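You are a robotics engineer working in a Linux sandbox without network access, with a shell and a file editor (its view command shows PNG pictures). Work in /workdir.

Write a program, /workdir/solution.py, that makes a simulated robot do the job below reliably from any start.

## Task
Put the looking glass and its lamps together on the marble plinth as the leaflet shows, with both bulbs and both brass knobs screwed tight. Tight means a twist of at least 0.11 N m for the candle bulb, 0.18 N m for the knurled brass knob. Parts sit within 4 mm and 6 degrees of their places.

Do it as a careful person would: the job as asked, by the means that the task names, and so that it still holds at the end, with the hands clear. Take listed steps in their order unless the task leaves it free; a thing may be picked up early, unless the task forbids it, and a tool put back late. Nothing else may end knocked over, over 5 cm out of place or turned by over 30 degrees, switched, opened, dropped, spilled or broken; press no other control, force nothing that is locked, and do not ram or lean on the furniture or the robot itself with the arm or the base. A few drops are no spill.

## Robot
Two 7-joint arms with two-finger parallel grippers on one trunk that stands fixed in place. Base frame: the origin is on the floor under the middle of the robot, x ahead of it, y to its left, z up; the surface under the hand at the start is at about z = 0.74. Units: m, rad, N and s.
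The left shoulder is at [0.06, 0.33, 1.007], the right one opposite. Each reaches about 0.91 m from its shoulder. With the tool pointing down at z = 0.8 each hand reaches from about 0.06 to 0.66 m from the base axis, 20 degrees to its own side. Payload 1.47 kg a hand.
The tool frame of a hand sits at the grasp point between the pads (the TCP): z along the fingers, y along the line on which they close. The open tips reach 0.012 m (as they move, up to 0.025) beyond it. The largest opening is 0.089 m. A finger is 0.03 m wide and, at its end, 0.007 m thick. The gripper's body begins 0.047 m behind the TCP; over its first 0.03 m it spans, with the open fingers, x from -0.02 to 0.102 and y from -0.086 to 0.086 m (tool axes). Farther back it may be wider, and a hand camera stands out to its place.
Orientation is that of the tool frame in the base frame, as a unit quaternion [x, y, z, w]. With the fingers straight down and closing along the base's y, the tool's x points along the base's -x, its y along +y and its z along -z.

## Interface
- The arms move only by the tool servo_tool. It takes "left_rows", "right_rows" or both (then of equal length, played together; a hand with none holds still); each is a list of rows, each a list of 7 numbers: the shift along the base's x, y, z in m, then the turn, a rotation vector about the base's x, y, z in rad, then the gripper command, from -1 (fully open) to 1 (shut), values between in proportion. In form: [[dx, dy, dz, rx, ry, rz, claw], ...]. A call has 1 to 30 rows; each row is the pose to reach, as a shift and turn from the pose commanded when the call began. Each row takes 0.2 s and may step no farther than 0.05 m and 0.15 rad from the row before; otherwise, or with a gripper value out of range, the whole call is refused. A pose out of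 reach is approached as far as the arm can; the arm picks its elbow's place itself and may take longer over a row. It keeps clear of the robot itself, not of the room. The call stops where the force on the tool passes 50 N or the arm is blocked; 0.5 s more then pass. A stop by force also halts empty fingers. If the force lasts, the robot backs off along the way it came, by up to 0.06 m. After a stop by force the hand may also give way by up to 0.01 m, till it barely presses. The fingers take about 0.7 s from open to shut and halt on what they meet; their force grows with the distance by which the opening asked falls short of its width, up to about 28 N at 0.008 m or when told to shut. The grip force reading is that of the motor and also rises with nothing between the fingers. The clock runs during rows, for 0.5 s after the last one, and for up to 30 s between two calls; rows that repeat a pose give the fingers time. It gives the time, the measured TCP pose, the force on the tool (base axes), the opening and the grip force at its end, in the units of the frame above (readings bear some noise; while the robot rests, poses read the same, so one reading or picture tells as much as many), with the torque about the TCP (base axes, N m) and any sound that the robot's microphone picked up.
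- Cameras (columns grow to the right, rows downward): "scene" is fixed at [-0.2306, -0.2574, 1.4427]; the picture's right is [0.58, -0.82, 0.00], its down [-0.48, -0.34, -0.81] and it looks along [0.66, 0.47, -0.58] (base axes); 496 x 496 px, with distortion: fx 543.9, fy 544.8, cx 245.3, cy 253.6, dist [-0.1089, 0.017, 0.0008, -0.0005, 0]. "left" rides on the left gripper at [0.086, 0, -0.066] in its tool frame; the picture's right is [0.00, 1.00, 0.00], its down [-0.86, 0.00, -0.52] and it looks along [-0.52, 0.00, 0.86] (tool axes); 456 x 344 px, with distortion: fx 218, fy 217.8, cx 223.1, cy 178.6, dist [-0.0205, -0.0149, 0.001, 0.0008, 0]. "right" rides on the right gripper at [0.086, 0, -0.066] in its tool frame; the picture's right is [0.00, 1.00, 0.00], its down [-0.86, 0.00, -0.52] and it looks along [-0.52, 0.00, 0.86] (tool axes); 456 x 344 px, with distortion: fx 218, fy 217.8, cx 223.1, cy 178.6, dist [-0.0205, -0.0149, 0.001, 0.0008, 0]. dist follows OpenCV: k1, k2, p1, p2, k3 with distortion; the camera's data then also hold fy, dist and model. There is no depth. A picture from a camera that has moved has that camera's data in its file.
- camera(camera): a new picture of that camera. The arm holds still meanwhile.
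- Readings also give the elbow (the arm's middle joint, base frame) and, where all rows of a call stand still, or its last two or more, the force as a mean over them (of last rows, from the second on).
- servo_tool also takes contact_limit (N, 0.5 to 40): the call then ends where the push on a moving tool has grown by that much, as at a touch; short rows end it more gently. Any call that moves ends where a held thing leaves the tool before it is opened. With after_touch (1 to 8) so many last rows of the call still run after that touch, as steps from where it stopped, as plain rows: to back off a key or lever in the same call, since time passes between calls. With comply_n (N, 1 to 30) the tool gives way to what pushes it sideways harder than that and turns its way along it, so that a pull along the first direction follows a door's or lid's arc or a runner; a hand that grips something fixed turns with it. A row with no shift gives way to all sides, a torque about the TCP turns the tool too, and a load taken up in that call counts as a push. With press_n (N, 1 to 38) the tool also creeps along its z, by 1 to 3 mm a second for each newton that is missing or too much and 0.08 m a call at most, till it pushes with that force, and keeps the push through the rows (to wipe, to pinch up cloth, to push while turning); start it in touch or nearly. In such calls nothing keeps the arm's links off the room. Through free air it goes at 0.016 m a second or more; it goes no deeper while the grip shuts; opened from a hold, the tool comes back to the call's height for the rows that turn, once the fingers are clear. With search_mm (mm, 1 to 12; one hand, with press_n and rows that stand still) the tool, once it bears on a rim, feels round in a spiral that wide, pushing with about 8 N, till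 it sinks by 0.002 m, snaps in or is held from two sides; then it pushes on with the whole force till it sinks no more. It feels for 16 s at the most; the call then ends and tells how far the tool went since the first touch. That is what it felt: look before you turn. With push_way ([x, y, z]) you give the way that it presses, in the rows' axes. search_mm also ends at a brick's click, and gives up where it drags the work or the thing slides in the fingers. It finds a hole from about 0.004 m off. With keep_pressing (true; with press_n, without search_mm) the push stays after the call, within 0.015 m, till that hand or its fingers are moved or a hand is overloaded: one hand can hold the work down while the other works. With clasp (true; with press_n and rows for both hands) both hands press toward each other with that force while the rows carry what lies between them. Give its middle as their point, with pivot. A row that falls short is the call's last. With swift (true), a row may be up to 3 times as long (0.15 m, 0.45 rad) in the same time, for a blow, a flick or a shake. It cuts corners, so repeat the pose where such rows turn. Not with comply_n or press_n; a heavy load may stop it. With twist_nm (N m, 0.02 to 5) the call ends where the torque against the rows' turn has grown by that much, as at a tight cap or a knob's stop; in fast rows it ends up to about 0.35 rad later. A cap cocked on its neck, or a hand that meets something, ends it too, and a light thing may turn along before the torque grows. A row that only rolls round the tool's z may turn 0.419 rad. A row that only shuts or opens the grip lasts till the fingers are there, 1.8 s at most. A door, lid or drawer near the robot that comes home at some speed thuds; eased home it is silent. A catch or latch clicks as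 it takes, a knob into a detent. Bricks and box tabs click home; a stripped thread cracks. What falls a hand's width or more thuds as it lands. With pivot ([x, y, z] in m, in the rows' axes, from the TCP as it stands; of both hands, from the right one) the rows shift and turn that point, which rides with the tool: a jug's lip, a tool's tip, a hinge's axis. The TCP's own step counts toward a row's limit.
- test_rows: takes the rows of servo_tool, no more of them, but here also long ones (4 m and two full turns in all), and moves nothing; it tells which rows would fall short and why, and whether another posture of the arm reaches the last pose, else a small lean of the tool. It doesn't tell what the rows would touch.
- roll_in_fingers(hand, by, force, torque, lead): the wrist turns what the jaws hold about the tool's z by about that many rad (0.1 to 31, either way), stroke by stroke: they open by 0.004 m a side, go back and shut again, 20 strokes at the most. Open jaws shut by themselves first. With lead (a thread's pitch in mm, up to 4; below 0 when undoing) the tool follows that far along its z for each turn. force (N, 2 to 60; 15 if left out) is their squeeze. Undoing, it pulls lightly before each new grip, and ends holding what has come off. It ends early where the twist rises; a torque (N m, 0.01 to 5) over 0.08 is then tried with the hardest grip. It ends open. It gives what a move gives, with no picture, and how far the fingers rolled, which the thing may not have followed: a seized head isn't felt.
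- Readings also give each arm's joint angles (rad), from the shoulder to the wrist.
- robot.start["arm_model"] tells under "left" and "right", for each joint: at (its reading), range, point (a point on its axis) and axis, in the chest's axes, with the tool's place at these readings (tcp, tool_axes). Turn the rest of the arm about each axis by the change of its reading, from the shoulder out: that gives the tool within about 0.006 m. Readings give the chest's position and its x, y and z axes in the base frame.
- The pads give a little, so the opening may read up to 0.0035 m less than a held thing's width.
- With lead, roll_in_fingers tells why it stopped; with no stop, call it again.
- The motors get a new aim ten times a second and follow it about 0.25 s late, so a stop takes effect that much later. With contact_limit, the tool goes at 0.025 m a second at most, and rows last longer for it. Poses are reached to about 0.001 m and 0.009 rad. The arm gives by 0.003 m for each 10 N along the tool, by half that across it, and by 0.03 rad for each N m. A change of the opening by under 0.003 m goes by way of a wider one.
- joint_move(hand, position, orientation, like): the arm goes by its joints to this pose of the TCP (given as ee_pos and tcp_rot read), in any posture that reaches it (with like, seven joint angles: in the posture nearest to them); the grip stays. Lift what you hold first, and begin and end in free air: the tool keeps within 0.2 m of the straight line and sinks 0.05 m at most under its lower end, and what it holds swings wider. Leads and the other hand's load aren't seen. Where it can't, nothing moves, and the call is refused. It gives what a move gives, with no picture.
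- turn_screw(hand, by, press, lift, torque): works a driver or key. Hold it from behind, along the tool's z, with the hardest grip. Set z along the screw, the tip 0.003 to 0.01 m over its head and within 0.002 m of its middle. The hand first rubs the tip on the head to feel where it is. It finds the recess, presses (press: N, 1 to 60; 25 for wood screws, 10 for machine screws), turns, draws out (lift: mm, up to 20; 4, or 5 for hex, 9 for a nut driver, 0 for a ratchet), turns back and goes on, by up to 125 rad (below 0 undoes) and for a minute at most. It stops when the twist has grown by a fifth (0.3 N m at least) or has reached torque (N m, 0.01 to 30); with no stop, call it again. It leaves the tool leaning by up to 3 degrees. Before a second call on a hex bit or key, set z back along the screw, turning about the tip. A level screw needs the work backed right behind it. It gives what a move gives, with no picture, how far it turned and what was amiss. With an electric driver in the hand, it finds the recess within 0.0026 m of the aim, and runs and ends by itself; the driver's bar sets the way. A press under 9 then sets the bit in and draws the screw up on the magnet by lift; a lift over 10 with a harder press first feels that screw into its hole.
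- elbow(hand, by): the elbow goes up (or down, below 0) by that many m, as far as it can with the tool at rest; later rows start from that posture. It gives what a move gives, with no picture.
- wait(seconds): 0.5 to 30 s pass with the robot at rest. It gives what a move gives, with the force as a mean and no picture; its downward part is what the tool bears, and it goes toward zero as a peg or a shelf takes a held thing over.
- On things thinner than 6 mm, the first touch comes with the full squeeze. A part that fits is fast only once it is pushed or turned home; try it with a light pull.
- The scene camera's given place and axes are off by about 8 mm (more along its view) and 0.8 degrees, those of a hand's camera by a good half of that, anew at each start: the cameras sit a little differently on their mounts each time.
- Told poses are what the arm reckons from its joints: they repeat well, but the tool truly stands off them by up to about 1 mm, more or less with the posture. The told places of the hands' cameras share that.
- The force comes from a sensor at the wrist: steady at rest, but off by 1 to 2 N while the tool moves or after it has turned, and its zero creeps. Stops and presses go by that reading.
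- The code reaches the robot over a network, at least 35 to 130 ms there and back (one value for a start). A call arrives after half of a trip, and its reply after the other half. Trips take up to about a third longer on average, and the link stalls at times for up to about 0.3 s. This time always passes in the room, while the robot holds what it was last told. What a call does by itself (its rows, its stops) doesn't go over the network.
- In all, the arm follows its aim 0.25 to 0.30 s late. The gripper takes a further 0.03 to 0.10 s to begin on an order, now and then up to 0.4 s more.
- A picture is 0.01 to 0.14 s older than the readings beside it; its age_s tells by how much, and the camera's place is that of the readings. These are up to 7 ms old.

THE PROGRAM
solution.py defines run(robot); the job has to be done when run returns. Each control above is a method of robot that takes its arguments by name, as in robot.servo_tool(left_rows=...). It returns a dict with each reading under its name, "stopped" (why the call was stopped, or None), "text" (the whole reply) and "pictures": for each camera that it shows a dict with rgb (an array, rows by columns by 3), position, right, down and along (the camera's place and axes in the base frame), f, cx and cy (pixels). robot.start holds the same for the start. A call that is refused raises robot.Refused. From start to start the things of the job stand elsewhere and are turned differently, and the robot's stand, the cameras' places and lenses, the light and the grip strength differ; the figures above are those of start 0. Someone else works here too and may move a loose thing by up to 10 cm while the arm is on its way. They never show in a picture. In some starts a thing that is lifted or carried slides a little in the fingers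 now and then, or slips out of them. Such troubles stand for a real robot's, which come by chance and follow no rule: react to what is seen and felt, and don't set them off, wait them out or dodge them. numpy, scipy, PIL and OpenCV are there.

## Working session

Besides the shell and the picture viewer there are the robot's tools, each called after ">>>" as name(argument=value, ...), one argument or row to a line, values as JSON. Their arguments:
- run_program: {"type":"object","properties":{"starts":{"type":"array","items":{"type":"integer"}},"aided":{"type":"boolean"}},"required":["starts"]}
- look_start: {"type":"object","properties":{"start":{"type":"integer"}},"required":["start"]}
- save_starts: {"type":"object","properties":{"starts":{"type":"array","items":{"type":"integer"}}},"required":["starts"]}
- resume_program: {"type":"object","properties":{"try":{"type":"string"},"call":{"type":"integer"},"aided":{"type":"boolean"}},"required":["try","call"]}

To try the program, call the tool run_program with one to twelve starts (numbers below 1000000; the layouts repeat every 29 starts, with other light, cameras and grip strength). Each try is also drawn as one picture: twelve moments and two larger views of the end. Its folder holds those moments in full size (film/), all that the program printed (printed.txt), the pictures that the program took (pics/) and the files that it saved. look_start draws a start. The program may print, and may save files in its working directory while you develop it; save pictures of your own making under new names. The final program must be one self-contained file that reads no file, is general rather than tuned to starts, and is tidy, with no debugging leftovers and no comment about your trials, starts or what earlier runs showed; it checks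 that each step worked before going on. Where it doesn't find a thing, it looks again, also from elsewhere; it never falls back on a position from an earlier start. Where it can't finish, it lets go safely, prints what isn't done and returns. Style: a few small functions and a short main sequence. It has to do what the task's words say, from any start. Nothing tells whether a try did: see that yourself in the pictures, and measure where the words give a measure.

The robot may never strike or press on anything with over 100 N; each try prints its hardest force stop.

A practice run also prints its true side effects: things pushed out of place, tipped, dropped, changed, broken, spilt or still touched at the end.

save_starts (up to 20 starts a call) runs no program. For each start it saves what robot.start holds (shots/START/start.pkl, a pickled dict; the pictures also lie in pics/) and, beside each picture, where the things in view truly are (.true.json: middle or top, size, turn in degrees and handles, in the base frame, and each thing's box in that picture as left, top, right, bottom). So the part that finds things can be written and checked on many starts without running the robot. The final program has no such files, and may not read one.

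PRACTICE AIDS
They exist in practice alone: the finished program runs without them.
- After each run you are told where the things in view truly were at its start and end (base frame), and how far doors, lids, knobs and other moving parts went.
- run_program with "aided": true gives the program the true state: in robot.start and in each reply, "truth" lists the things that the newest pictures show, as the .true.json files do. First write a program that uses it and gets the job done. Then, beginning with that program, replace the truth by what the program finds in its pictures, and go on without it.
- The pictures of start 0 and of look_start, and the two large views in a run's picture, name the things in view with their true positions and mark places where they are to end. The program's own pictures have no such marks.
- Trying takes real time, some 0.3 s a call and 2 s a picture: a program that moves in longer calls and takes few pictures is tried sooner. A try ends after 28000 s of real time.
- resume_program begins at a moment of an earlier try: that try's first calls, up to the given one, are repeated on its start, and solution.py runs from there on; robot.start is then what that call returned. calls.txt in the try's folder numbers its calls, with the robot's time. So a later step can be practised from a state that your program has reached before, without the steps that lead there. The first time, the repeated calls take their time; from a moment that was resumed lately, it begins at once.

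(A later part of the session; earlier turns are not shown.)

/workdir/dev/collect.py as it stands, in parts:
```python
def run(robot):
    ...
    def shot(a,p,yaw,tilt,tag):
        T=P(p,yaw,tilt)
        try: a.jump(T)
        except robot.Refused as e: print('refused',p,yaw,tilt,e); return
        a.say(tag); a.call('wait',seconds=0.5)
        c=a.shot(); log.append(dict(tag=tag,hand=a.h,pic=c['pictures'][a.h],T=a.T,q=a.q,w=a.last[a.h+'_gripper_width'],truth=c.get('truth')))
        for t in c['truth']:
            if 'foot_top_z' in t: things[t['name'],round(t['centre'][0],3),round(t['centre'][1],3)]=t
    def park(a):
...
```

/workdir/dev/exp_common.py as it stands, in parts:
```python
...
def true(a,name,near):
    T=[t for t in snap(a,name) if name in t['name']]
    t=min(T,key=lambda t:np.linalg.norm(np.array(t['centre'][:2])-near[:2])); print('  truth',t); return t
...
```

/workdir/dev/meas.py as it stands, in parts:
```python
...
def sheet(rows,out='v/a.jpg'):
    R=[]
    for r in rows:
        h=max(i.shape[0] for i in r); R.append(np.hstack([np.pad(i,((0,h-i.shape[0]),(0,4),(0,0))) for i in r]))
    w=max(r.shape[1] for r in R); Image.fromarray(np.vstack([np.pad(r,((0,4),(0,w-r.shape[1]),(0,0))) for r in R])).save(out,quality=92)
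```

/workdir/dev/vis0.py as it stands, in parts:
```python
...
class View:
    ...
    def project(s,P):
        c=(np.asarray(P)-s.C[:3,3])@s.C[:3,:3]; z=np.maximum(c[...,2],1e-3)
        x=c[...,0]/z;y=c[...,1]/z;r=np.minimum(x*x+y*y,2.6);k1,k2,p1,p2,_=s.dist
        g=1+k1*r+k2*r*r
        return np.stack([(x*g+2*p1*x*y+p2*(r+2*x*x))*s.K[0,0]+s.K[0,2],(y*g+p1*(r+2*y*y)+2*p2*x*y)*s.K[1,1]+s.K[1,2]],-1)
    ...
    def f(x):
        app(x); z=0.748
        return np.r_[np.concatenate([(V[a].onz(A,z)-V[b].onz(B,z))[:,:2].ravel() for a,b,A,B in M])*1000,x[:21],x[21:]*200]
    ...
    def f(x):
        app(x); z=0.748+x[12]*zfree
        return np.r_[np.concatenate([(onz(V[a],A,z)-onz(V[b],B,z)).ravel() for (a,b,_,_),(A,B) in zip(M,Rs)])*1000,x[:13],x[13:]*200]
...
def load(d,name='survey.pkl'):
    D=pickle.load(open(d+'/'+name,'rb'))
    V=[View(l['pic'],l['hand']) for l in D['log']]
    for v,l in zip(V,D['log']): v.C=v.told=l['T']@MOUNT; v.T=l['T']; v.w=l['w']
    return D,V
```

```bash
cd /workdir
python - <<'E'
import json,pickle,numpy as np
for s in range(29):
    T={}
    for c in ['scene','left','right']:
        for t in json.load(open(f'shots/{s}/pics/000_{c}.true.json'))['things']: T[t['name']]=t
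    st=pickle.load(open(f'shots/{s}/start.pkl','rb')); b=np.array(T['green felt board']['centre'][:2])
    print(s,b,'corner',(b+[-.45,.35]).round(2),'elbow',np.round(st['left_elbow'],2),np.round(st['right_elbow'],2),np.round(st['right_joint angles'],1)[:3])
E
```

```text
0 [0.405 0.218] corner [-0.04  0.57] elbow [0.09 0.29 1.3 ] [ 0.13 -0.28  1.29] [0.5 0.1 0.2]
1 [0.455 0.118] corner [0.01 0.47] elbow [0.05 0.36 1.3 ] [ 0.03 -0.42  1.29] [ 1.  -0.5 -0.4]
2 [0.455 0.118] corner [0.01 0.47] elbow [0.05 0.38 1.3 ] [ 0.07 -0.47  1.27] [ 1.4 -0.6 -0.8]
3 [0.555 0.168] corner [0.11 0.52] elbow [0.05 0.43 1.29] [ 0.09 -0.4   1.3 ] [ 1.5 -0.3 -0.9]
4 [0.455 0.118] corner [0.01 0.47] elbow [0.05 0.39 1.3 ] [ 0.08 -0.46  1.27] [ 1.4 -0.6 -0.8]
5 [0.455 0.168] corner [0.01 0.52] elbow [0.03 0.37 1.3 ] [ 0.04 -0.4   1.3 ] [ 1.1 -0.4 -0.4]
6 [0.405 0.218] corner [-0.04  0.57] elbow [0.02 0.37 1.3 ] [ 0.1  -0.38  1.3 ] [ 1.5 -0.3 -0.9]
7 [0.405 0.118] corner [-0.04  0.47] elbow [0.08 0.49 1.26] [ 0.08 -0.34  1.3 ] [ 0.8 -0.1 -0.3]
8 [0.455 0.118] corner [0.01 0.47] elbow [0.05 0.35 1.3 ] [ 0.09 -0.42  1.29] [ 1.4 -0.4 -1.1]
9 [0.405 0.218] corner [-0.04  0.57] elbow [-0.01  0.4   1.29] [ 0.05 -0.39  1.3 ] [ 1.1 -0.4 -0.4]
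10 [0.405 0.118] corner [-0.04  0.47] elbow [0.05 0.39 1.3 ] [ 0.05 -0.5   1.25] [ 1.3 -0.7 -0.7]
11 [0.455 0.168] corner [0.01 0.52] elbow [0.06 0.41 1.29] [ 0.04 -0.37  1.3 ] [ 0.8 -0.3 -0.2]
12 [0.455 0.118] corner [0.01 0.47] elbow [0.06 0.35 1.3 ] [ 0.08 -0.44  1.28] [ 1.4 -0.5 -0.8]
13 [0.555 0.168] corner [0.11 0.52] elbow [0.05 0.39 1.3 ] [ 0.07 -0.47  1.27] [ 1.4 -0.6 -0.8]
14 [0.505 0.168] corner [0.05 0.52] elbow [0.07 0.51 1.25] [ 0.08 -0.33  1.3 ] [ 0.7 -0.1 -0.2]
15 [0.455 0.168] corner [0.01 0.52] elbow [0.04 0.37 1.3 ] [ 0.05 -0.38  1.3 ] [ 1.  -0.3 -0.3]
16 [0.455 0.118] corner [0.01 0.47] elbow [0.07 0.39 1.3 ] [ 0.09 -0.4   1.3 ] [ 1.5 -0.3 -0.9]
17 [0.505 0.218] corner [0.05 0.57] elbow [0.05 0.36 1.3 ] [ 0.08 -0.35  1.3 ] [ 1.  -0.2 -0.5]
18 [0.405 0.168] corner [-0.04  0.52] elbow [-0.    0.42  1.28] [ 0.1 -0.3  1.3] [ 0.5 -0.   0.1]
19 [0.405 0.168] corner [-0.04  0.52] elbow [0.04 0.36 1.3 ] [ 0.09 -0.42  1.29] [ 1.4 -0.4 -0.9]
20 [0.455 0.118] corner [0.01 0.47] elbow [0.06 0.43 1.28] [ 0.09 -0.42  1.29] [ 1.4 -0.4 -0.9]
21 [0.455 0.118] corner [0.01 0.47] elbow [0.05 0.45 1.28] [ 0.09 -0.41  1.29] [ 1.5 -0.4 -0.9]
22 [0.455 0.118] corner [0.01 0.47] elbow [0.01 0.38 1.3 ] [ 0.08 -0.44  1.28] [ 1.4 -0.5 -0.8]
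23 [0.405 0.168] corner [-0.04  0.52] elbow [0.04 0.37 1.3 ] [ 0.04 -0.41  1.29] [ 1.  -0.4 -0.4]
24 [0.455 0.118] corner [0.01 0.47] elbow [0.05 0.35 1.3 ] [ 0.08 -0.46  1.27] [ 1.4 -0.6 -0.8]
25 [0.455 0.118] corner [0.01 0.47] elbow [0.03 0.37 1.3 ] [ 0.09 -0.42  1.29] [ 1.4 -0.4 -0.9]
26 [0.405 0.168] corner [-0.04  0.52] elbow [0.11 0.44 1.28] [ 0.09 -0.42  1.29] [ 1.5 -0.4 -0.9]
27 [0.405 0.118] corner [-0.04  0.47] elbow [0.04 0.4  1.3 ] [ 0.08 -0.44  1.28] [ 1.4 -0.5 -0.8]
28 [0.555 0.218] corner [0.11 0.57] elbow [0.1  0.44 1.28] [ 0.05 -0.37  1.3 ] [ 0.9 -0.3 -0.2]
```

```bash
cd /workdir && python - <<'E'
import sys; sys.path.insert(0,'dev')
from meas import *
rows=[];r=[]
for s in range(12):
    D,V=load(f'runs/017_start{s}')
    S=[v for v,l in zip(V,D['log']) if l['tag']=='survey']
    r.append(cv2.resize(S[[4,10,3,8][s%4]].rgb[::-1,::-1],None,fx=.9,fy=.9,interpolation=cv2.INTER_AREA))
    if len(r)==4: rows.append(r); r=[]
sheet(rows)
E
```

```text
(no output)
```

View /workdir/v/a.jpg

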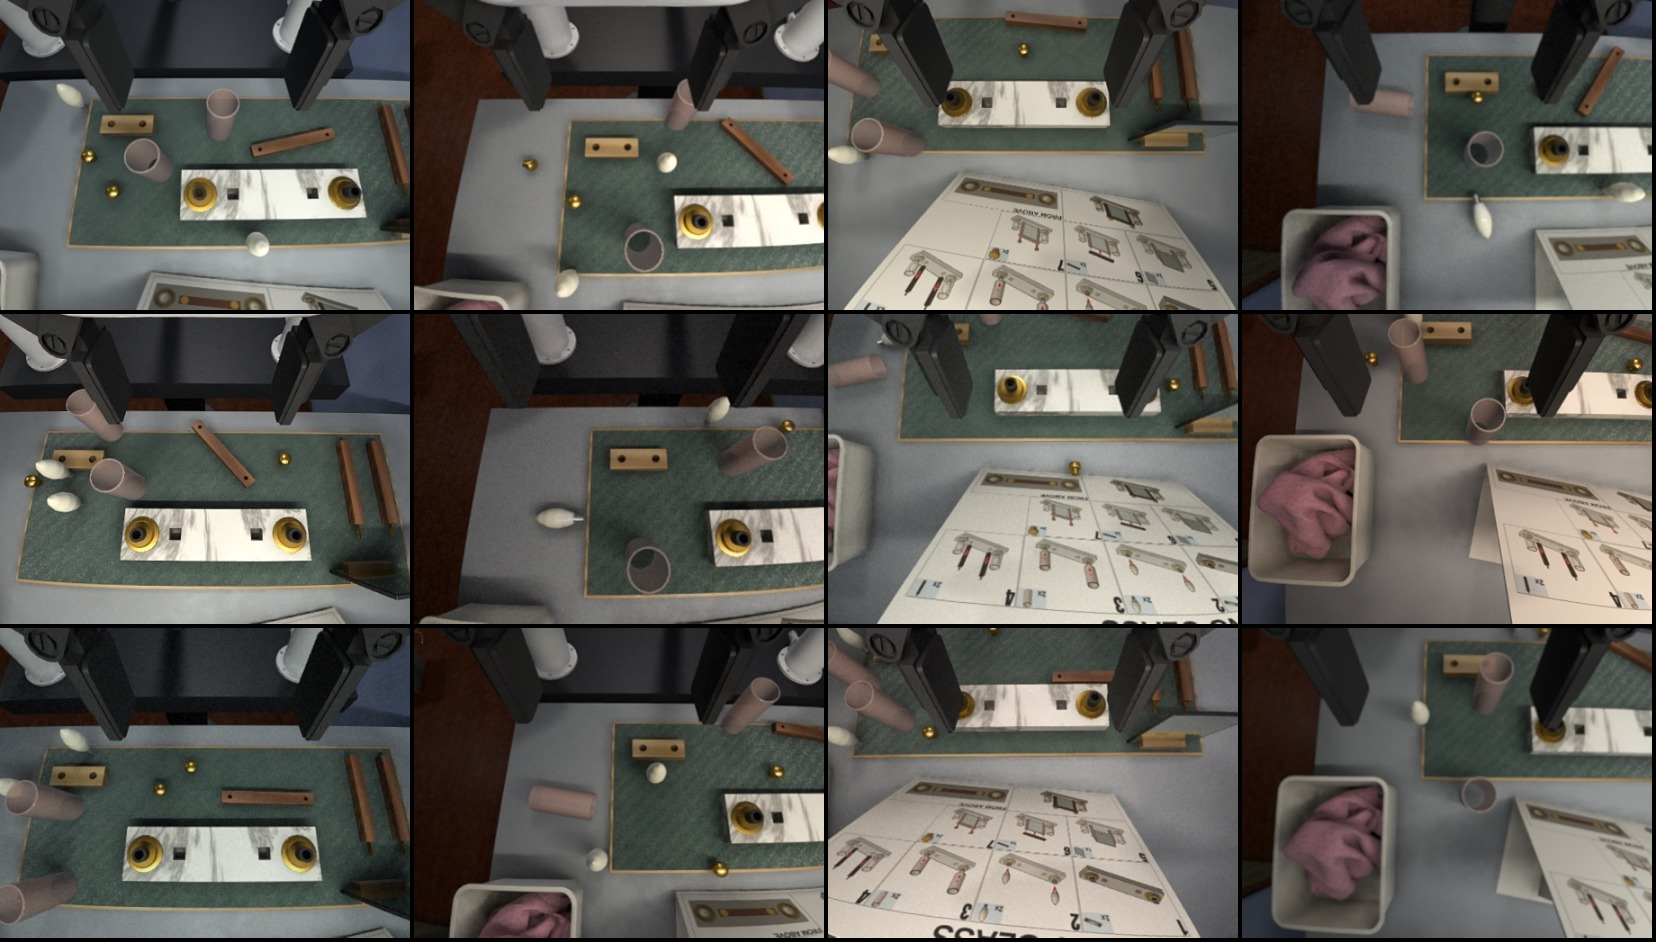

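```bash
cd /workdir && cat > dev/col.py <<'E'
import sys; sys.path.insert(0,'dev')
from meas import *
rng=np.random.default_rng(0)
def things(D):
    T={}
    for l in D['log']:
        if l['tag']=='survey':
            for t in l['truth']:
                if 'foot_top_z' in t: T[t['name'],round(t['centre'][0],2),round(t['centre'][1],2)]=t
    return list(T.values())
cols=dict(table=(120,120,255),felt=(0,255,0),bulb=(255,255,255),shade=(255,100,255),knob=(255,255,0),rail=(255,60,0),post=(160,60,0),plinth=(120,120,120),leaflet=(0,255,255),holder=(200,160,100),tub=(0,120,120))
plots=[np.zeros((600,800,3),np.uint8) for _ in range(2)]
for s in range(12):
    D,V=load(f'runs/017_start{s}'); T=things(D)
    b=np.array([t for t in T if 'board' in t['name']][0]['centre']); b[2]=0
    U=lambda c,h: np.array(c)+rng.uniform(-1,1,(40,3))*h
    pts=[('felt',U(b+[0,0,.748],[.14,.36,0])),('table',U(b+[0.03,-.5,.74],[.12,.08,0])),('table',U(b+[0.18,0,.74],[.01,.38,0])),('holder',U(b+[-.09,-.3,.773],[.008,.01,0]))]
    for t in T:
        n=t['name'].split()[-1]; c=np.array(t['centre'])
        if n in('bulb','shade','knob','rail','post'): pts.append((n,U(c+[0,0,.005],dict(shade=.012,bulb=.005).get(n,.003))[:12]))
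        if n=='plinth': pts.append((n,U([*c[:2],.778],[.03,.05,0])[:12]))
    out=[]
    for v,l in zip(V,D['log']):
        if l['tag']!='survey': continue
        g=np.log(cv2.GaussianBlur(v.rgb.astype(np.float32),(0,0),1)+4); f=np.dstack([g[...,0]-g[...,1],g[...,2]-g[...,1],g[...,1]])
        gr=-(f[...,0]+f[...,1])*(f[...,2]>3.4); m=gr>np.percentile(gr,92); ref=np.median(f[m],0); out.append(ref)
        for n,P in pts:
            uv=v.project(P).round().astype(int); ok=(uv>=0).all(1)&(uv<[456,205]).all(1)
            x=f[uv[ok,1],uv[ok,0]]-ref
            if n=='felt' and len(x): x=x[np.argsort(x[:,0])[:len(x)//2]]
            for a,bb,L in x:
                cv2.circle(plots[0],(int(100+a*700),int(150-bb*350)),1,cols[n],-1); cv2.circle(plots[1],(int(100+a*700),int(400-L*250)),1,cols[n],-1)
    out=np.array(out); print(s,(out[:,:2].T*100).round().astype(int).tolist())
for i,(n,c) in enumerate(cols.items()): cv2.putText(plots[0],n,(5,350+i*20),0,.5,c)
sheet([plots])
E
python dev/col.py
```

```text
0 [[-18, -16, -16, -17, -18, -18, -12, -9, -12, -13, -14, -14], [-8, -7, -8, -8, -8, -9, -10, -10, -10, -11, -11, -11]]
1 [[-22, -19, -21, -21, -22, -22, -13, -11, -13, -13, -14, -14], [-7, -6, -7, -7, -7, -8, -11, -10, -10, -10, -11, -11]]
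2 [[-14, -12, -13, -13, -15, -15, -13, -10, -13, -13, -14, -14], [-12, -11, -12, -12, -13, -13, -11, -11, -11, -12, -12, -12]]
3 [[-11, -11, -11, -11, -11, -11, -17, -16, -18, -18, -18, -18], [-10, -10, -11, -11, -11, -11, -9, -9, -10, -10, -10, -10]]
4 [[-15, -12, -14, -14, -16, -16, -17, -15, -16, -16, -18, -17], [-10, -9, -10, -10, -10, -11, -7, -7, -7, -8, -8, -8]]
5 [[-19, -17, -18, -18, -20, -19, -12, -10, -12, -12, -14, -14], [-4, -4, -4, -4, -5, -5, -10, -10, -10, -10, -11, -11]]
6 [[-16, -13, -14, -15, -17, -16, -16, -13, -16, -17, -18, -18], [-10, -9, -10, -10, -11, -11, -8, -7, -8, -9, -9, -9]]
7 [[-16, -12, -15, -15, -17, -17, -7, -4, -6, -6, -9, -8], [-9, -8, -9, -9, -10, -10, -14, -13, -14, -14, -14, -15]]
8 [[-21, -18, -20, -20, -21, -22, -16, -14, -16, -15, -17, -17], [-9, -8, -9, -9, -10, -10, -12, -12, -13, -13, -13, -13]]
9 [[-16, -14, -14, -15, -17, -16, -13, -10, -12, -13, -15, -15], [-11, -10, -11, -11, -12, -12, -11, -10, -11, -11, -12, -12]]
10 [[-11, -8, -10, -10, -12, -12, -16, -14, -16, -16, -18, -18], [-10, -9, -10, -10, -11, -11, -6, -5, -6, -6, -6, -6]]
11 [[-15, -13, -14, -14, -15, -15, -15, -13, -15, -15, -17, -16], [-8, -7, -8, -8, -8, -8, -9, -9, -9, -9, -10, -10]]
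```

View /workdir/v/a.jpg

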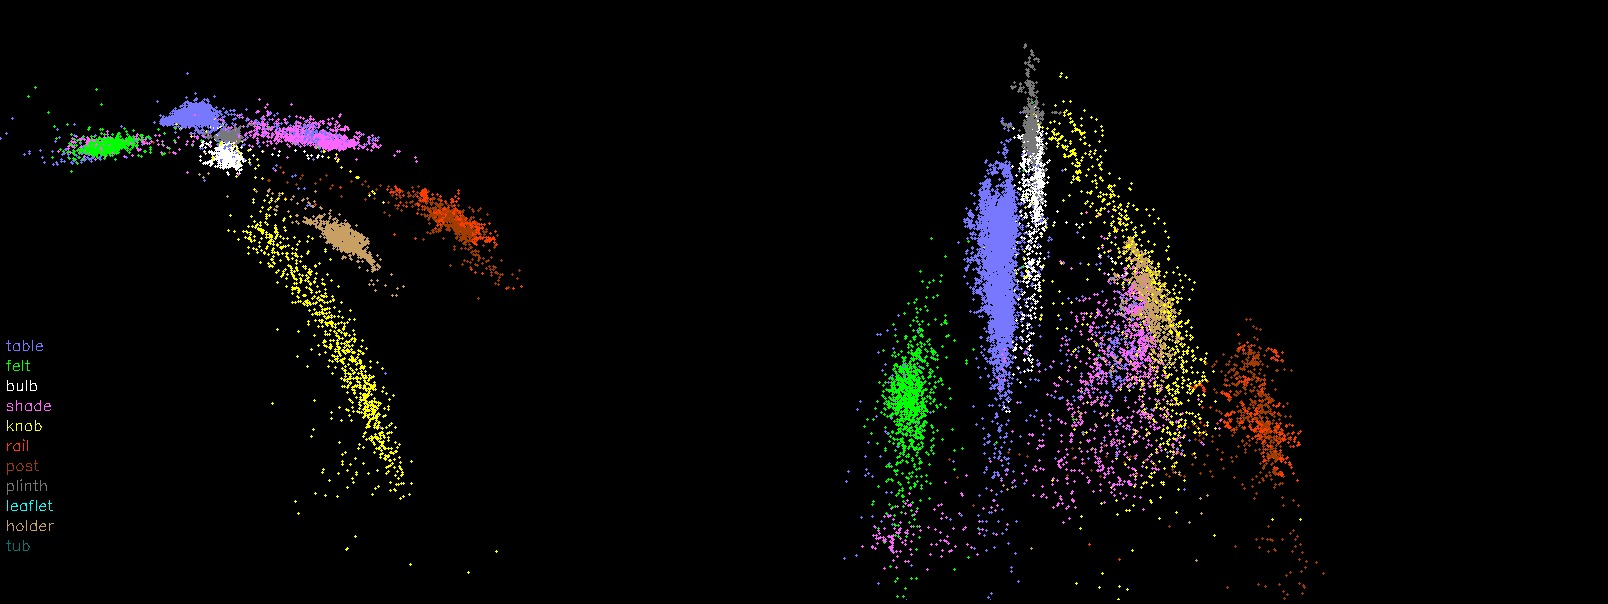

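```bash
cd /workdir && mkdir -p src && cat > src/a_base.py <<'E'
"""Puts the looking glass and its lamps together on the marble plinth, in the leaflet's order.

The hand cameras find the parts by colour and outline. A part that lies down, or that the left hand
cannot take from above, is first stood on a free spot; the left hand then fits it by feel.
Poses are 4x4 matrices in the base frame. A part's frame is at its foot, with z along its axis.
"""
import itertools
import re
from dataclasses import dataclass

import cv2
import numpy as np
from scipy import ndimage
from scipy.spatial.transform import Rotation


class Trouble(Exception):
    """A step did not work."""


# ---------------------------------------------------------------- poses

def shift(x=0.0, y=0.0, z=0.0):
    pose = np.eye(4)
    pose[:3, 3] = x, y, z
    return pose


def twist(step):
    """The pose for a shift and a rotation vector."""
    pose = shift(*step[:3])
    pose[:3, :3] = cv2.Rodrigues(np.array(step[3:], float))[0]
    return pose


def turn(x=0.0, y=0.0, z=0.0):
    return twist(np.r_[0, 0, 0, np.radians([x, y, z])])


def gap(start, end):
    """The shift and rotation vector from one pose to another."""
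    return np.r_[end[:3, 3] - start[:3, 3], Rotation.from_matrix(end[:3, :3] @ start[:3, :3].T).as_rotvec()]


def moved(pose, step):
    return shift(*pose[:3, 3]) @ twist(step) @ shift(*-pose[:3, 3]) @ pose


def apply(pose, points):
    return points @ pose[:3, :3].T + pose[:3, 3]


def heading(vector):
    return np.degrees(np.arctan2(vector[1], vector[0]))


def lean(pose):
    return np.degrees(np.arccos(np.clip(pose[2, 2], -1, 1)))


inv, norm = np.linalg.inv, np.linalg.norm
DOWN = turn(x=180)


# ---------------------------------------------------------------- shapes

def box(x, y, z):
    """The corners of a box; each span is a half width or a (low, high) pair, in mm."""
    return np.array(list(itertools.product(*[(-s, s) if np.isscalar(s) else s for s in (x, y, z)]))) / 1000


def lathe(*rings, y=0):
    """Points on a round body, from (height, radius) pairs in mm."""
    angles = np.radians(np.arange(0, 360, 12))
    return np.array([(r * np.cos(a), y + r * np.sin(a), h) for h, r in rings for a in angles]) / 1000


@dataclass(eq=False)
class Kind:
    name: str
    colour: str
    pieces: list        # convex pieces; the first has the colour
    width: float = 0    # between the fingers
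    hold: float = 0     # height of the TCP over the foot when held from above
    waist: float = 0    # height at which it is held from the side


PLINTH = Kind("plinth", "marble", [box(45, 170, 0)] + [piece for s in (1, -1) for piece in (
    box(10.4, (75 * s - 10.4, 75 * s + 10.4), 0), lathe((0, 31), (3, 31), y=135 * s),
    lathe((10, 11.8), (30, 11.8), y=135 * s))])
BULB = Kind("bulb", "cream", [
    lathe((18.5, 9), (25, 12.5), (35, 15.7), (45, 17.2), (52, 17.5), (62, 16.6), (68, 15.2), (75, 12.5), (85, 7.5), (92, 1)),
    lathe((0, 4.5), (3, 7), (18.5, 7))], 0.035, 0.060, 0.050)
SHADE = Kind("shade", "pink", [lathe((0, 27), (115, 27))], 0.054, 0.105, 0.065)
POST = Kind("post", "wood", [box(10, 10, (0, 174)), lathe((174, 3), (200, 3))], 0.020, 0.168, 0.115)
PANE = Kind("pane", "dark", [box(69, 3, (150, 150))], 0.006, 0.140)
RAIL = Kind("rail", "wood", [box(90, 12, (0, 16))], 0.024, 0.027)
KNOB = Kind("knob", "brass", [lathe((12, 10), (15, 13), (22, 13), (26, 9), (29, 2)), lathe((0, 8), (12, 8))], 0.026, 0.035, 0.018)
TABLE, FELT, MARBLE = 0.740, 0.748, 0.778
E
cat > src/b_see.py <<'E'


# ---------------------------------------------------------------- seeing

# log(red / green) and log(blue / green) of each material, against white
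TINTS = [("felt", -0.175, -0.03), ("table", -0.05, 0.06), ("marble", 0, 0), ("cream", 0, -0.06), ("cream", 0.02, -0.12),
         ("pink", 0.06, 0.02), ("pink", 0.16, -0.02), ("tan", 0.12, -0.22), ("tan", 0.19, -0.33), ("brass", 0.05, -0.3),
         ("brass", 0.13, -0.5), ("brass", 0.2, -0.8), ("wood", 0.28, -0.18), ("wood", 0.37, -0.36)]
COLOURS = ["felt", "table", "marble", "cream", "pink", "tan", "brass", "wood", "dark", "hidden"]
HIDDEN = COLOURS.index("hidden")


def hand_pieces(opening):
    """The fingers, knuckles, body and camera of a hand, in its tool frame."""
    half = opening * 500
    tip = 25 - 13 * (half / 44.5) ** 3
    finger = np.r_[box(15, (half, half + 7), (tip, tip)), box(15, (half, half + 14), (tip - 46, tip - 8))]
    knuckle = np.r_[box(15, (half, half + 20), (tip - 42, tip - 42)), box(20, (0, half + 45), (-80, -47))]
    return [finger, finger * [1, -1, 1], knuckle, knuckle * [1, -1, 1],
            box(40, 55, (-280, -80)), box((-70, -40), 20, (-150, -100)), box((40, 105), 20, (-100, -47))]


class View:
    """A picture of a hand camera, with the material that each pixel shows."""

    def __init__(self, arm, picture):
        self.arm, self.tool = arm, arm.pose
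        self.lens = np.array([picture["f"], picture["fy"]]), np.array([picture["cx"], picture["cy"]]), picture["dist"]
        self.image = np.sqrt(cv2.GaussianBlur(picture["rgb"].astype(np.float32), (0, 0), 0.6))
        logs = np.log(cv2.GaussianBlur(picture["rgb"].astype(np.float32), (0, 0), 1) + 4)
        tint = logs[..., ::2] - logs[..., 1:2]
        if arm.white is None:
            arm.white = white_point(tint[logs[..., 1] > 3.6][::7])
        self.label = np.array([COLOURS.index(t[0]) for t in TINTS], np.uint8)[nearest_tint(tint - arm.white)[0]]
        self.label[(logs.max(2) < np.median(logs[..., 1]) - 0.25) & (self.label >= 1) & (self.label <= 4)] = COLOURS.index("dark")
        for piece in hand_pieces(arm.opening)[:4]:
            hull = cv2.convexHull(self.project(apply(self.tool, piece)).astype(np.int32))
            cv2.fillConvexPoly(self.label, hull, HIDDEN)
            cv2.polylines(self.label, [hull], True, HIDDEN, 9)
        self.label[[0, -1]] = self.label[:, [0, -1]] = HIDDEN

    @property
    def pose(self):
        return self.tool @ self.arm.mount

    def project(self, points):
        focal, centre, (k1, k2, p1, p2, _) = self.lens
        local = apply(inv(self.pose), points)
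        x, y = local[:, :2].T / np.maximum(local[:, 2], 0.005)
        r = np.minimum(x * x + y * y, 2.6)
        bend = 1 + k1 * r + k2 * r * r + np.clip(2 * p1 * y + 2 * p2 * x, -0.1, 0.1)
        return np.c_[x * bend + p2 * r, y * bend + p1 * r] * focal + centre

    def labels(self, pixels):
        at = np.clip(pixels + 0.5, 0, np.array(self.label.shape[::-1]) - 1).astype(int)
        return self.label[at[..., 1], at[..., 0]]


def nearest_tint(tints):
    misses = tints[..., None, :] - np.array([t[1:] for t in TINTS], np.float32)
    index = (misses ** 2).sum(-1).argmin(-1)
    return index, misses


def white_point(tints):
    """A camera's colour cast: roughly from the felt, then from felt, table and marble together."""
    green = tints[:, 0] < np.percentile(tints[:, 0], 12)
    white = np.median(tints[green], 0) - TINTS[0][1:]
    for _ in range(6):
        index, misses = nearest_tint(tints - white)
        white += np.mean([np.median(misses[index == i, i], 0) for i in range(3) if (index == i).any()], 0)
    return white.astype(np.float32)


def outline(view, kind, pose):
    """Points along a thing's outline in a view: places, pixels, outward normals, and which bound its colour."""
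    found = []
    for i, piece in enumerate(kind.pieces):
        corners = apply(pose, piece)
        pixels = view.project(corners)
        ring = cv2.convexHull(pixels.astype(np.float32), returnPoints=False)[:, 0]
        ring = np.r_[ring, ring[0]]
        sides = np.diff(pixels[ring], axis=0)
        ends = np.r_[0, np.cumsum(norm(sides, axis=1))]
        at = np.linspace(0, ends[-1], int(np.clip(ends[-1] / 2, 8, 150)) + 2)[1:-1]
        along = sides[np.searchsorted(ends, at) - 1]
        found.append((np.stack([np.interp(at, ends, c) for c in corners[ring].T], 1),
                      along[:, ::-1] * [1, -1] / (norm(along, axis=1)[:, None] + 1e-9), np.full(len(at), i == 0)))
    points, normals, coloured = map(np.concatenate, zip(*found))
    return points, view.project(points), normals, coloured


def edges(view, kind, pose, reach):
    """Looks across the outline for the thing's edge: places, pixels per metre of shift, misses in pixels, weights."""
    points, pixels, normals, coloured = outline(view, kind, pose)
    steps = np.arange(-reach - 2, reach + 2.1, 0.5)
    across = (pixels[:, None] + normals[:, None] * steps[:, None]).astype(np.float32)
    labels = view.labels(across)
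    own = labels == COLOURS.index(kind.colour)
    slope = norm(np.gradient(cv2.remap(view.image, across, None, cv2.INTER_CUBIC), axis=1), axis=2)
    peak = (slope >= np.roll(slope, 1, 1)) & (slope >= np.roll(slope, -1, 1))
    fits = np.where(coloured[:, None], (0.2 + own[:, :-8]) * (1.3 - own[:, 8:]), 1)
    merit = (np.sqrt(slope) * peak * np.exp(-(steps / reach) ** 2))[:, 4:-4] * fits
    best = merit.argmax(1) + 4
    before, top, after = (slope[np.arange(len(best)), best + i] for i in (-1, 0, 1))
    misses = steps[best] + np.clip((after - before) / (8 * top - 4 * before - 4 * after + 1e-6), -0.25, 0.25)
    weights = np.minimum(merit.max(1), 0.8) ** 2 * (labels != HIDDEN).all(1)
    rates = np.stack([((view.project(points + d) - pixels) * normals).sum(1) * 1e4 for d in np.eye(3) / 1e4], 1)
    return points, rates, misses, weights


def solve(rows, misses, weights, scale, damping):
    """Least squares that gives little weight to outliers."""
    step = np.zeros(rows.shape[1])
    for spread in (3 * scale, 2 * scale, scale, scale):
        weighted = rows.T * (weights / (1 + ((rows @ step - misses) / spread) ** 2))
        step = np.linalg.solve(weighted @ rows + np.diag(damping), weighted @ misses)
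    return step


DAMPING = np.array([3e4, 3e4, 3e4, 20, 20, 20])
SLIDE, FREE = [0, 1, 5], [0, 1, 2, 3, 4, 5]


def fit(views, kind, pose, axes, reaches=(8, 6, 4, 3, 2, 2)):
    """Moves a pose along some of its own axes until the outline lies on the edges in the views."""
    for reach in reaches:
        points, rates, misses, weights = map(np.concatenate, zip(*[edges(v, kind, pose, reach) for v in views]))
        rates = rates @ pose[:3, :3]
        step = np.zeros(6)
        step[axes] = solve(np.c_[rates, np.cross(apply(inv(pose), points), rates)][:, axes], misses, weights, reach / 5, DAMPING[axes])
        pose = pose @ twist(step)
    return pose


def calibrate(views, plinth):
    """Fits the plinth's pose and the way the camera sits on the hand to views of one hand."""
    for reach in (12, 10, 8, 6, 4, 3, 2, 2, 2):
        found = []
        for view in views:
            points, rates, misses, weights = edges(view, PLINTH, plinth, reach)
            own, camera = (np.c_[rates @ p[:3, :3], np.cross(points - p[:3, 3], rates) @ p[:3, :3]] for p in (plinth, view.pose))
            found.append((np.c_[own[:, SLIDE], -camera], misses, weights))
        step = solve(*map(np.concatenate, zip(*found)), reach / 5, DAMPING[SLIDE + FREE])
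        plinth = plinth @ twist([*step[:2], 0, 0, 0, step[2]])
        views[0].arm.mount = views[0].arm.mount @ twist(step[3:])
    return plinth
E
cat > dev/off.py <<'E'
import sys,glob,pickle,time,types
import numpy as np
np.set_printoptions(precision=3,suppress=True,linewidth=200)
exec(compile(''.join(open(f).read() for f in sorted(glob.glob('/workdir/src/*.py'))),'src','exec'))
from PIL import Image
MOUNT0=shift(0.0863,0,-0.066)@turn(y=-31.13)@turn(z=90)
def load(s):
    D=pickle.load(open(f'/workdir/runs/017_start{s}/survey.pkl' if isinstance(s,int) else s,'rb'))
    A={h:types.SimpleNamespace(side=h,mount=MOUNT0.copy(),white=None) for h in('left','right')}; V=[]
    for h in A:
        S=[l for l in D['log'] if l['hand']==h and l['tag']=='survey']
        if S: l=S[4+(h=='right')]; a=A[h]; a.pose=l['T']; a.opening=l['w']; View(a,l['pic'])
    for l in D['log']:
        a=A[l['hand']]; a.pose=l['T']; a.opening=l['w']; v=View(a,l['pic']); v.rgb=l['pic']['rgb']; v.tag=l['tag']; v.truth=l['truth']; V.append(v)
    return A,V
def truths(V):
    T={}
    for v in V:
        for t in v.truth:
            if 'foot_top_z' in t: T[t['name'],round(t['centre'][0],3),round(t['centre'][1],3)]=t
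    return list(T.values())
PAL=np.array([(0,110,0),(90,90,160),(200,200,200),(255,255,200),(255,100,255),(200,160,100),(255,220,0),(200,50,0),(0,255,255),(0,0,0)],np.uint8)
def sheet(ims,cols,out='/workdir/v/a.jpg'):
    h=max(i.shape[0] for i in ims)+3; w=max(i.shape[1] for i in ims)+3; M=np.zeros((-(-len(ims)//cols)*h,cols*w,3),np.uint8)
    for k,i in enumerate(ims): M[k//cols*h:k//cols*h+i.shape[0],k%cols*w:k%cols*w+i.shape[1]]=i
    Image.fromarray(M).save(out,quality=92)
def crop(v,kind,pose,size=300,img=None,pad=1.3):
    _,px,_,_=outline(v,kind,pose)[:4]; c=(px.min(0)+px.max(0))/2; k=size/(np.ptp(px,axis=0).max()*pad+6); M=np.array([[k,0,size/2-k*c[0]],[0,k,size/2-k*c[1]]])
    im=cv2.warpAffine(((v.rgb/255.)**.7*255).astype(np.uint8) if img is None else img,M,(size,size),flags=cv2.INTER_CUBIC)
    for p in px@M[:,:2].T+M[:,2]: cv2.circle(im,tuple((p*16).astype(int)),12,(0,255,255),-1,cv2.LINE_AA,4)
    return im
E
cat > dev/t1.py <<'E'
from off import *
ims=[]
for s in range(12):
    A,V=load(s); T=truths(V); b=[t for t in T if 'board' in t['name']][0]['centre']; c=np.array([b[0]+.06,b[1]-.0005,MARBLE])
    for h in A:
        out=[]
        for tags in (('plinth','survey'),('plinth',)):
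            t=time.time(); p=calibrate([v for v in V if v.arm.side==h and v.tag in tags],shift(*c+[.003,-.003,0])@turn(z=1))
            out.append((gap(shift(*c),p)[SLIDE]*1000).round(1)); out.append((gap(MOUNT0,A[h].mount)*1000).round(1))
        print(s,h[0],*out,A[h].white)
    S=[v for v in V if v.tag=='survey']; ims.append(cv2.resize(PAL[S[[4,10,3,8][s%4]].label[::-1,::-1]],None,fx=.9,fy=.9))
sheet(ims,4)
E
python dev/t1.py
```

```text
0 l [-0.1  0.6 -0.5] [-1.2  0.1 -0.7 -0.5 -4.   2.6] [-0.1  0.6 -0.4] [-1.1  0.3 -0.9  0.7 -4.   3. ] [ 0.    -0.036]
0 r [-0.1  1.2 -0.1] [ 6.4  1.9 -1.5 11.5  2.6 -2.4] [  6.3   0.1 -37.9] [ 6.6  4.9 -1.5  9.4  1.7 33.9] [ 0.044 -0.063]
1 l [ 0.1 -0.6 -3.6] [ -5.4   8.    6.    7.6   9.8 -10. ] [ 0.1 -0.6 -3.2] [ -5.4   7.9   5.9   7.2   9.9 -10.2] [-0.026 -0.038]
1 r [ 1.1  0.9 -2.3] [ 6.5 -2.1 -8.2  0.  -9.8  0.3] [  5.   -0.2 -25.9] [  6.3   0.4  -7.6   1.6 -10.1  24.2] [ 0.047 -0.066]
2 l [-0.   0.7 -1.2] [ 0.  -4.9  0.5  3.7 -7.6 -2.6] [-0.   0.7 -1.8] [ 0.  -5.   0.3  3.2 -7.3 -2.1] [ 0.041 -0.085]
2 r [ 0.1  1.2 -1.3] [-2.9  1.8 -1.1  2.5  3.   4.7] [  2.1   0.5 -13.6] [-3.   2.7 -0.4  2.1  2.1 16.8] [ 0.049 -0.076]
3 l [-0.   1.2  0.7] [-0.3  0.9 -1.8 10.7 -6.6  0.6] [-0.   1.   0.3] [-0.2  1.5 -1.8 13.6 -7.3  1.6] [ 0.073 -0.045]
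3 r [0.  0.9 0.3] [ 0.2  3.7  1.5 -0.9  2.3  1.5] [  6.5  -0.3 -37.1] [-0.1  6.4  1.1 -3.7  3.2 39.9] [ 0.01  -0.048]
4 l [ 0.3  0.7 -0.7] [ 5.7 -4.9 -8.6  4.7 -3.4 -3.1] [ 0.2  0.7 -0.6] [ 5.9 -4.8 -8.5  5.  -4.4 -3.4] [ 0.029 -0.052]
4 r [-0.   1.2  0.2] [-4.4  5.5 -3.6 -3.9 -1.3 -1.2] [  5.1   0.1 -30.4] [-4.4  7.1 -2.9 -7.9 -3.4 28.3] [ 0.022 -0.03 ]
5 l [-0.6  1.2 -0.1] [ 3.5 -0.5 -6.5 -0.6 -7.1 -2.8] [-0.7  1.1 -0. ] [ 3.7 -0.2 -6.9  0.9 -7.1 -2.3] [-0.004 -0.013]
5 r [-0.3  1.7  0.6] [-7.9  3.9 16.7  2.1 -0.9  7.8] [ 10.2  -0.4 -61.2] [-8.   8.6 16.7  1.4 -2.  69.1] [ 0.056 -0.064]
6 l [-0.3  0.6  1. ] [ 5.5  3.6 -3.6 -5.6  1.8  0.7] [-0.3  0.6  1.5] [ 5.6  4.2 -4.7 -2.6  3.9  0.8] [ 0.024 -0.065]
6 r [-0.5  1.7  2.1] [ 6.  -0.5 -7.8  4.2  1.6 -1. ] [  2.7   1.1 -16.5] [ 6.6  1.1 -7.4  3.8 -1.3 17.1] [ 0.01  -0.049]
7 l [-0.   0.9 -0.2] [  5.5  -1.8 -10.4   7.    3.7  -6.5] [-0.   0.9 -0.9] [  5.9  -1.6 -10.5   7.6   2.4  -5.6] [ 0.019 -0.056]
7 r [ 0.3  1.3 -0.6] [-1.7 -0.5  5.7  2.8 -4.7 -1. ] [ 14.   -1.8 -82.8] [-2.   6.4  5.9  3.8 -4.6 80. ] [ 0.104 -0.101]
8 l [0.1 0.6 0.4] [-5.2  1.8  2.7 -6.6 -5.9 -4.1] [0.1 0.6 0.1] [-5.5  1.8  2.2 -6.8 -3.8 -3.5] [-0.018 -0.04 ]
8 r [ 0.7  0.6 -0.5] [-1.5  3.8  2.1 -1.9  0.9 -5.7] [  7.8  -1.4 -43.6] [-1.8  7.3  3.3 -1.7 -0.7 37.2] [ 0.022 -0.084]
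9 l [ 0.8  0.3 -0.6] [ 4.   0.5 -0.7  1.5 -1.   1.3] [ 0.8  0.3 -0.4] [ 4.1  0.5 -0.6  1.7 -1.5  1.1] [ 0.024 -0.065]
9 r [-0.1  1.7  2.7] [ 5.3 -3.4  3.7  5.2 -2.6 -4.2] [  6.    0.6 -33.2] [ 5.7 -0.4  3.6  4.1 -3.6 30.6] [ 0.044 -0.069]
10 l [ 0.1  0.6 -0.3] [ 4.2 -0.5 -3.5 -1.7  3.2  6. ] [ 0.1  0.4 -0.7] [ 4.4 -0.3 -3.5 -0.8  2.4  6.6] [ 0.064 -0.066]
10 r [0.1 1.6 0.7] [ 5.9  4.8  4.   6.  -6.9 -0.9] [-2.9  2.  16.9] [  5.8   2.5   4.2   3.3  -6.4 -18.7] [ 0.013 -0.027]
11 l [0.5 0.9 1.7] [-4.2 -1.4  5.  -3.3 -3.7 -5.7] [0.4 1.  2.2] [-4.2 -1.6  4.3 -4.  -1.9 -6.9] [ 0.039 -0.047]
11 r [-0.1  1.4 -1.5] [-3.4 -0.4  9.4  6.3 -0.2 -4.3] [  8.7  -0.7 -54. ] [-3.9  3.9  9.9  6.3  0.5 48.1] [ 0.028 -0.061]
```

View /workdir/v/a.jpg

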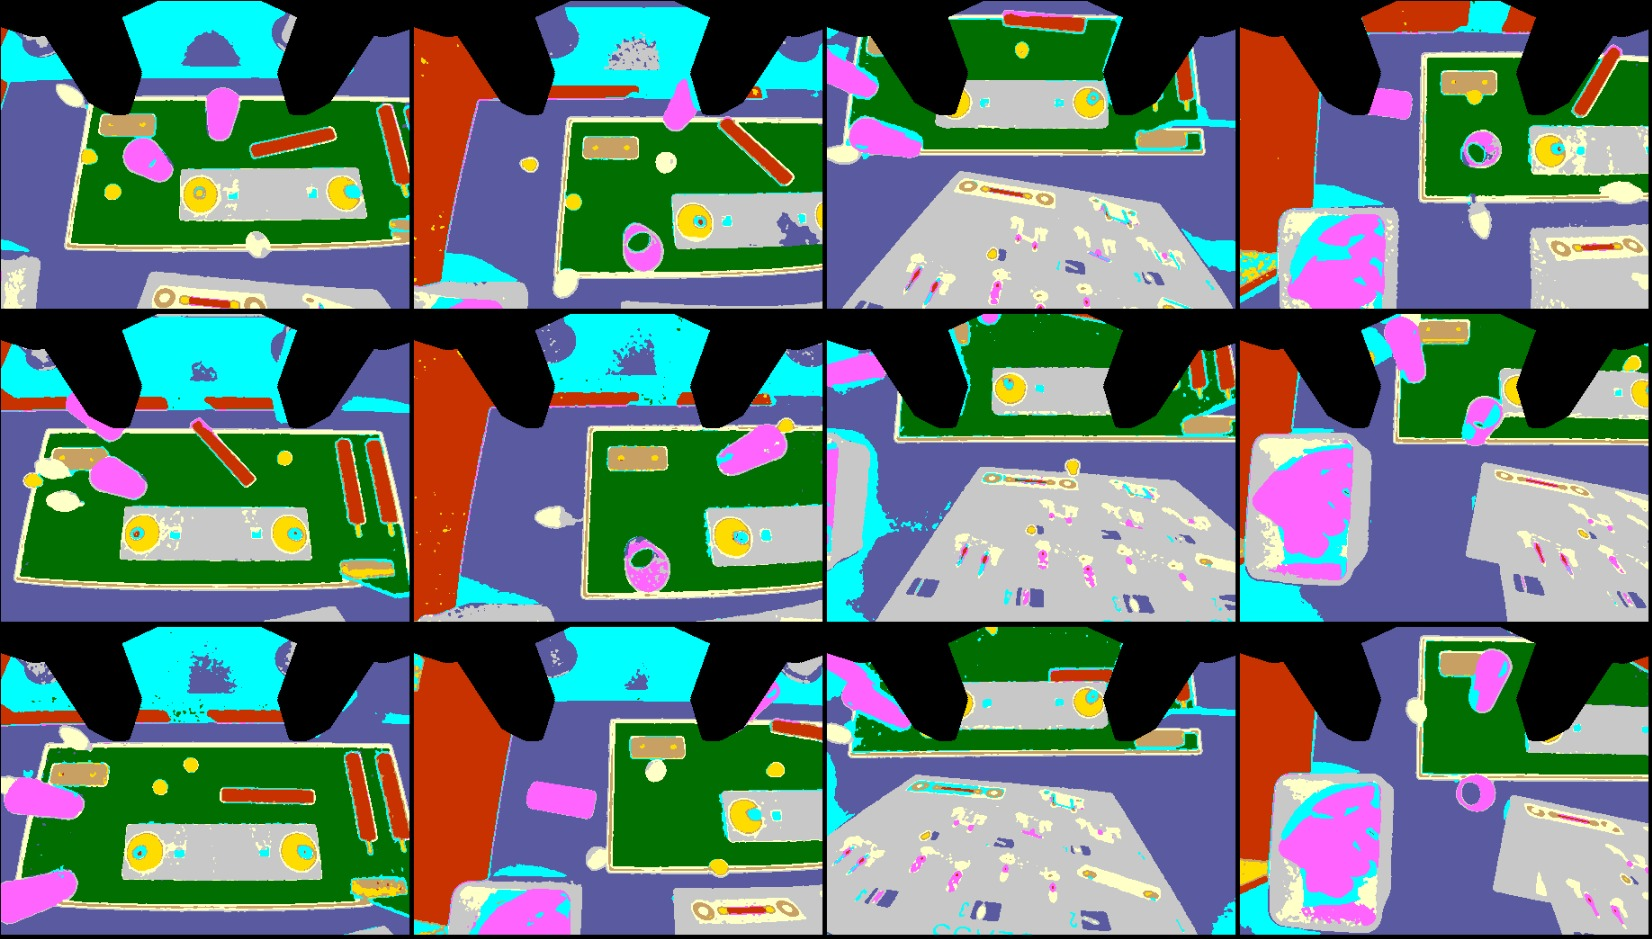

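```bash
cd /workdir; cat > dev/t2.py <<'E'
from off import *
import meas
D=pickle.load(open('/workdir/runs/013_start0/survey.pkl','rb'))
A,V=load(0); p=calibrate([v for v in V if v.arm.side=='left' and v.tag in('plinth','survey')],shift(.465,.218,MARBLE))
A2,W=load('/workdir/runs/013_start0/survey.pkl'); A2['left'].mount=A['left'].mount
ims=[crop(v,KNOB,shift(.460,-.083,FELT),400) for v in W[2:5]]+[crop(W[4],KNOB,shift(.391,-.141,FELT),400)]
for s in (0,3,5,7):
    A,V=load(s); T=truths(V); b=[t for t in T if 'board' in t['name']][0]['centre']; calibrate([v for v in V if v.arm.side=='left' and v.tag in('plinth',)],shift(b[0]+.06,b[1],MARBLE))
    ims+=[crop(v,PANE,shift(b[0]+.13,b[1]+.285,FELT)@turn(z=90),400) for v in V if 'pane' in v.tag]
sheet(ims,4)
E
python dev/t2.py
```

```text
(no output)
```

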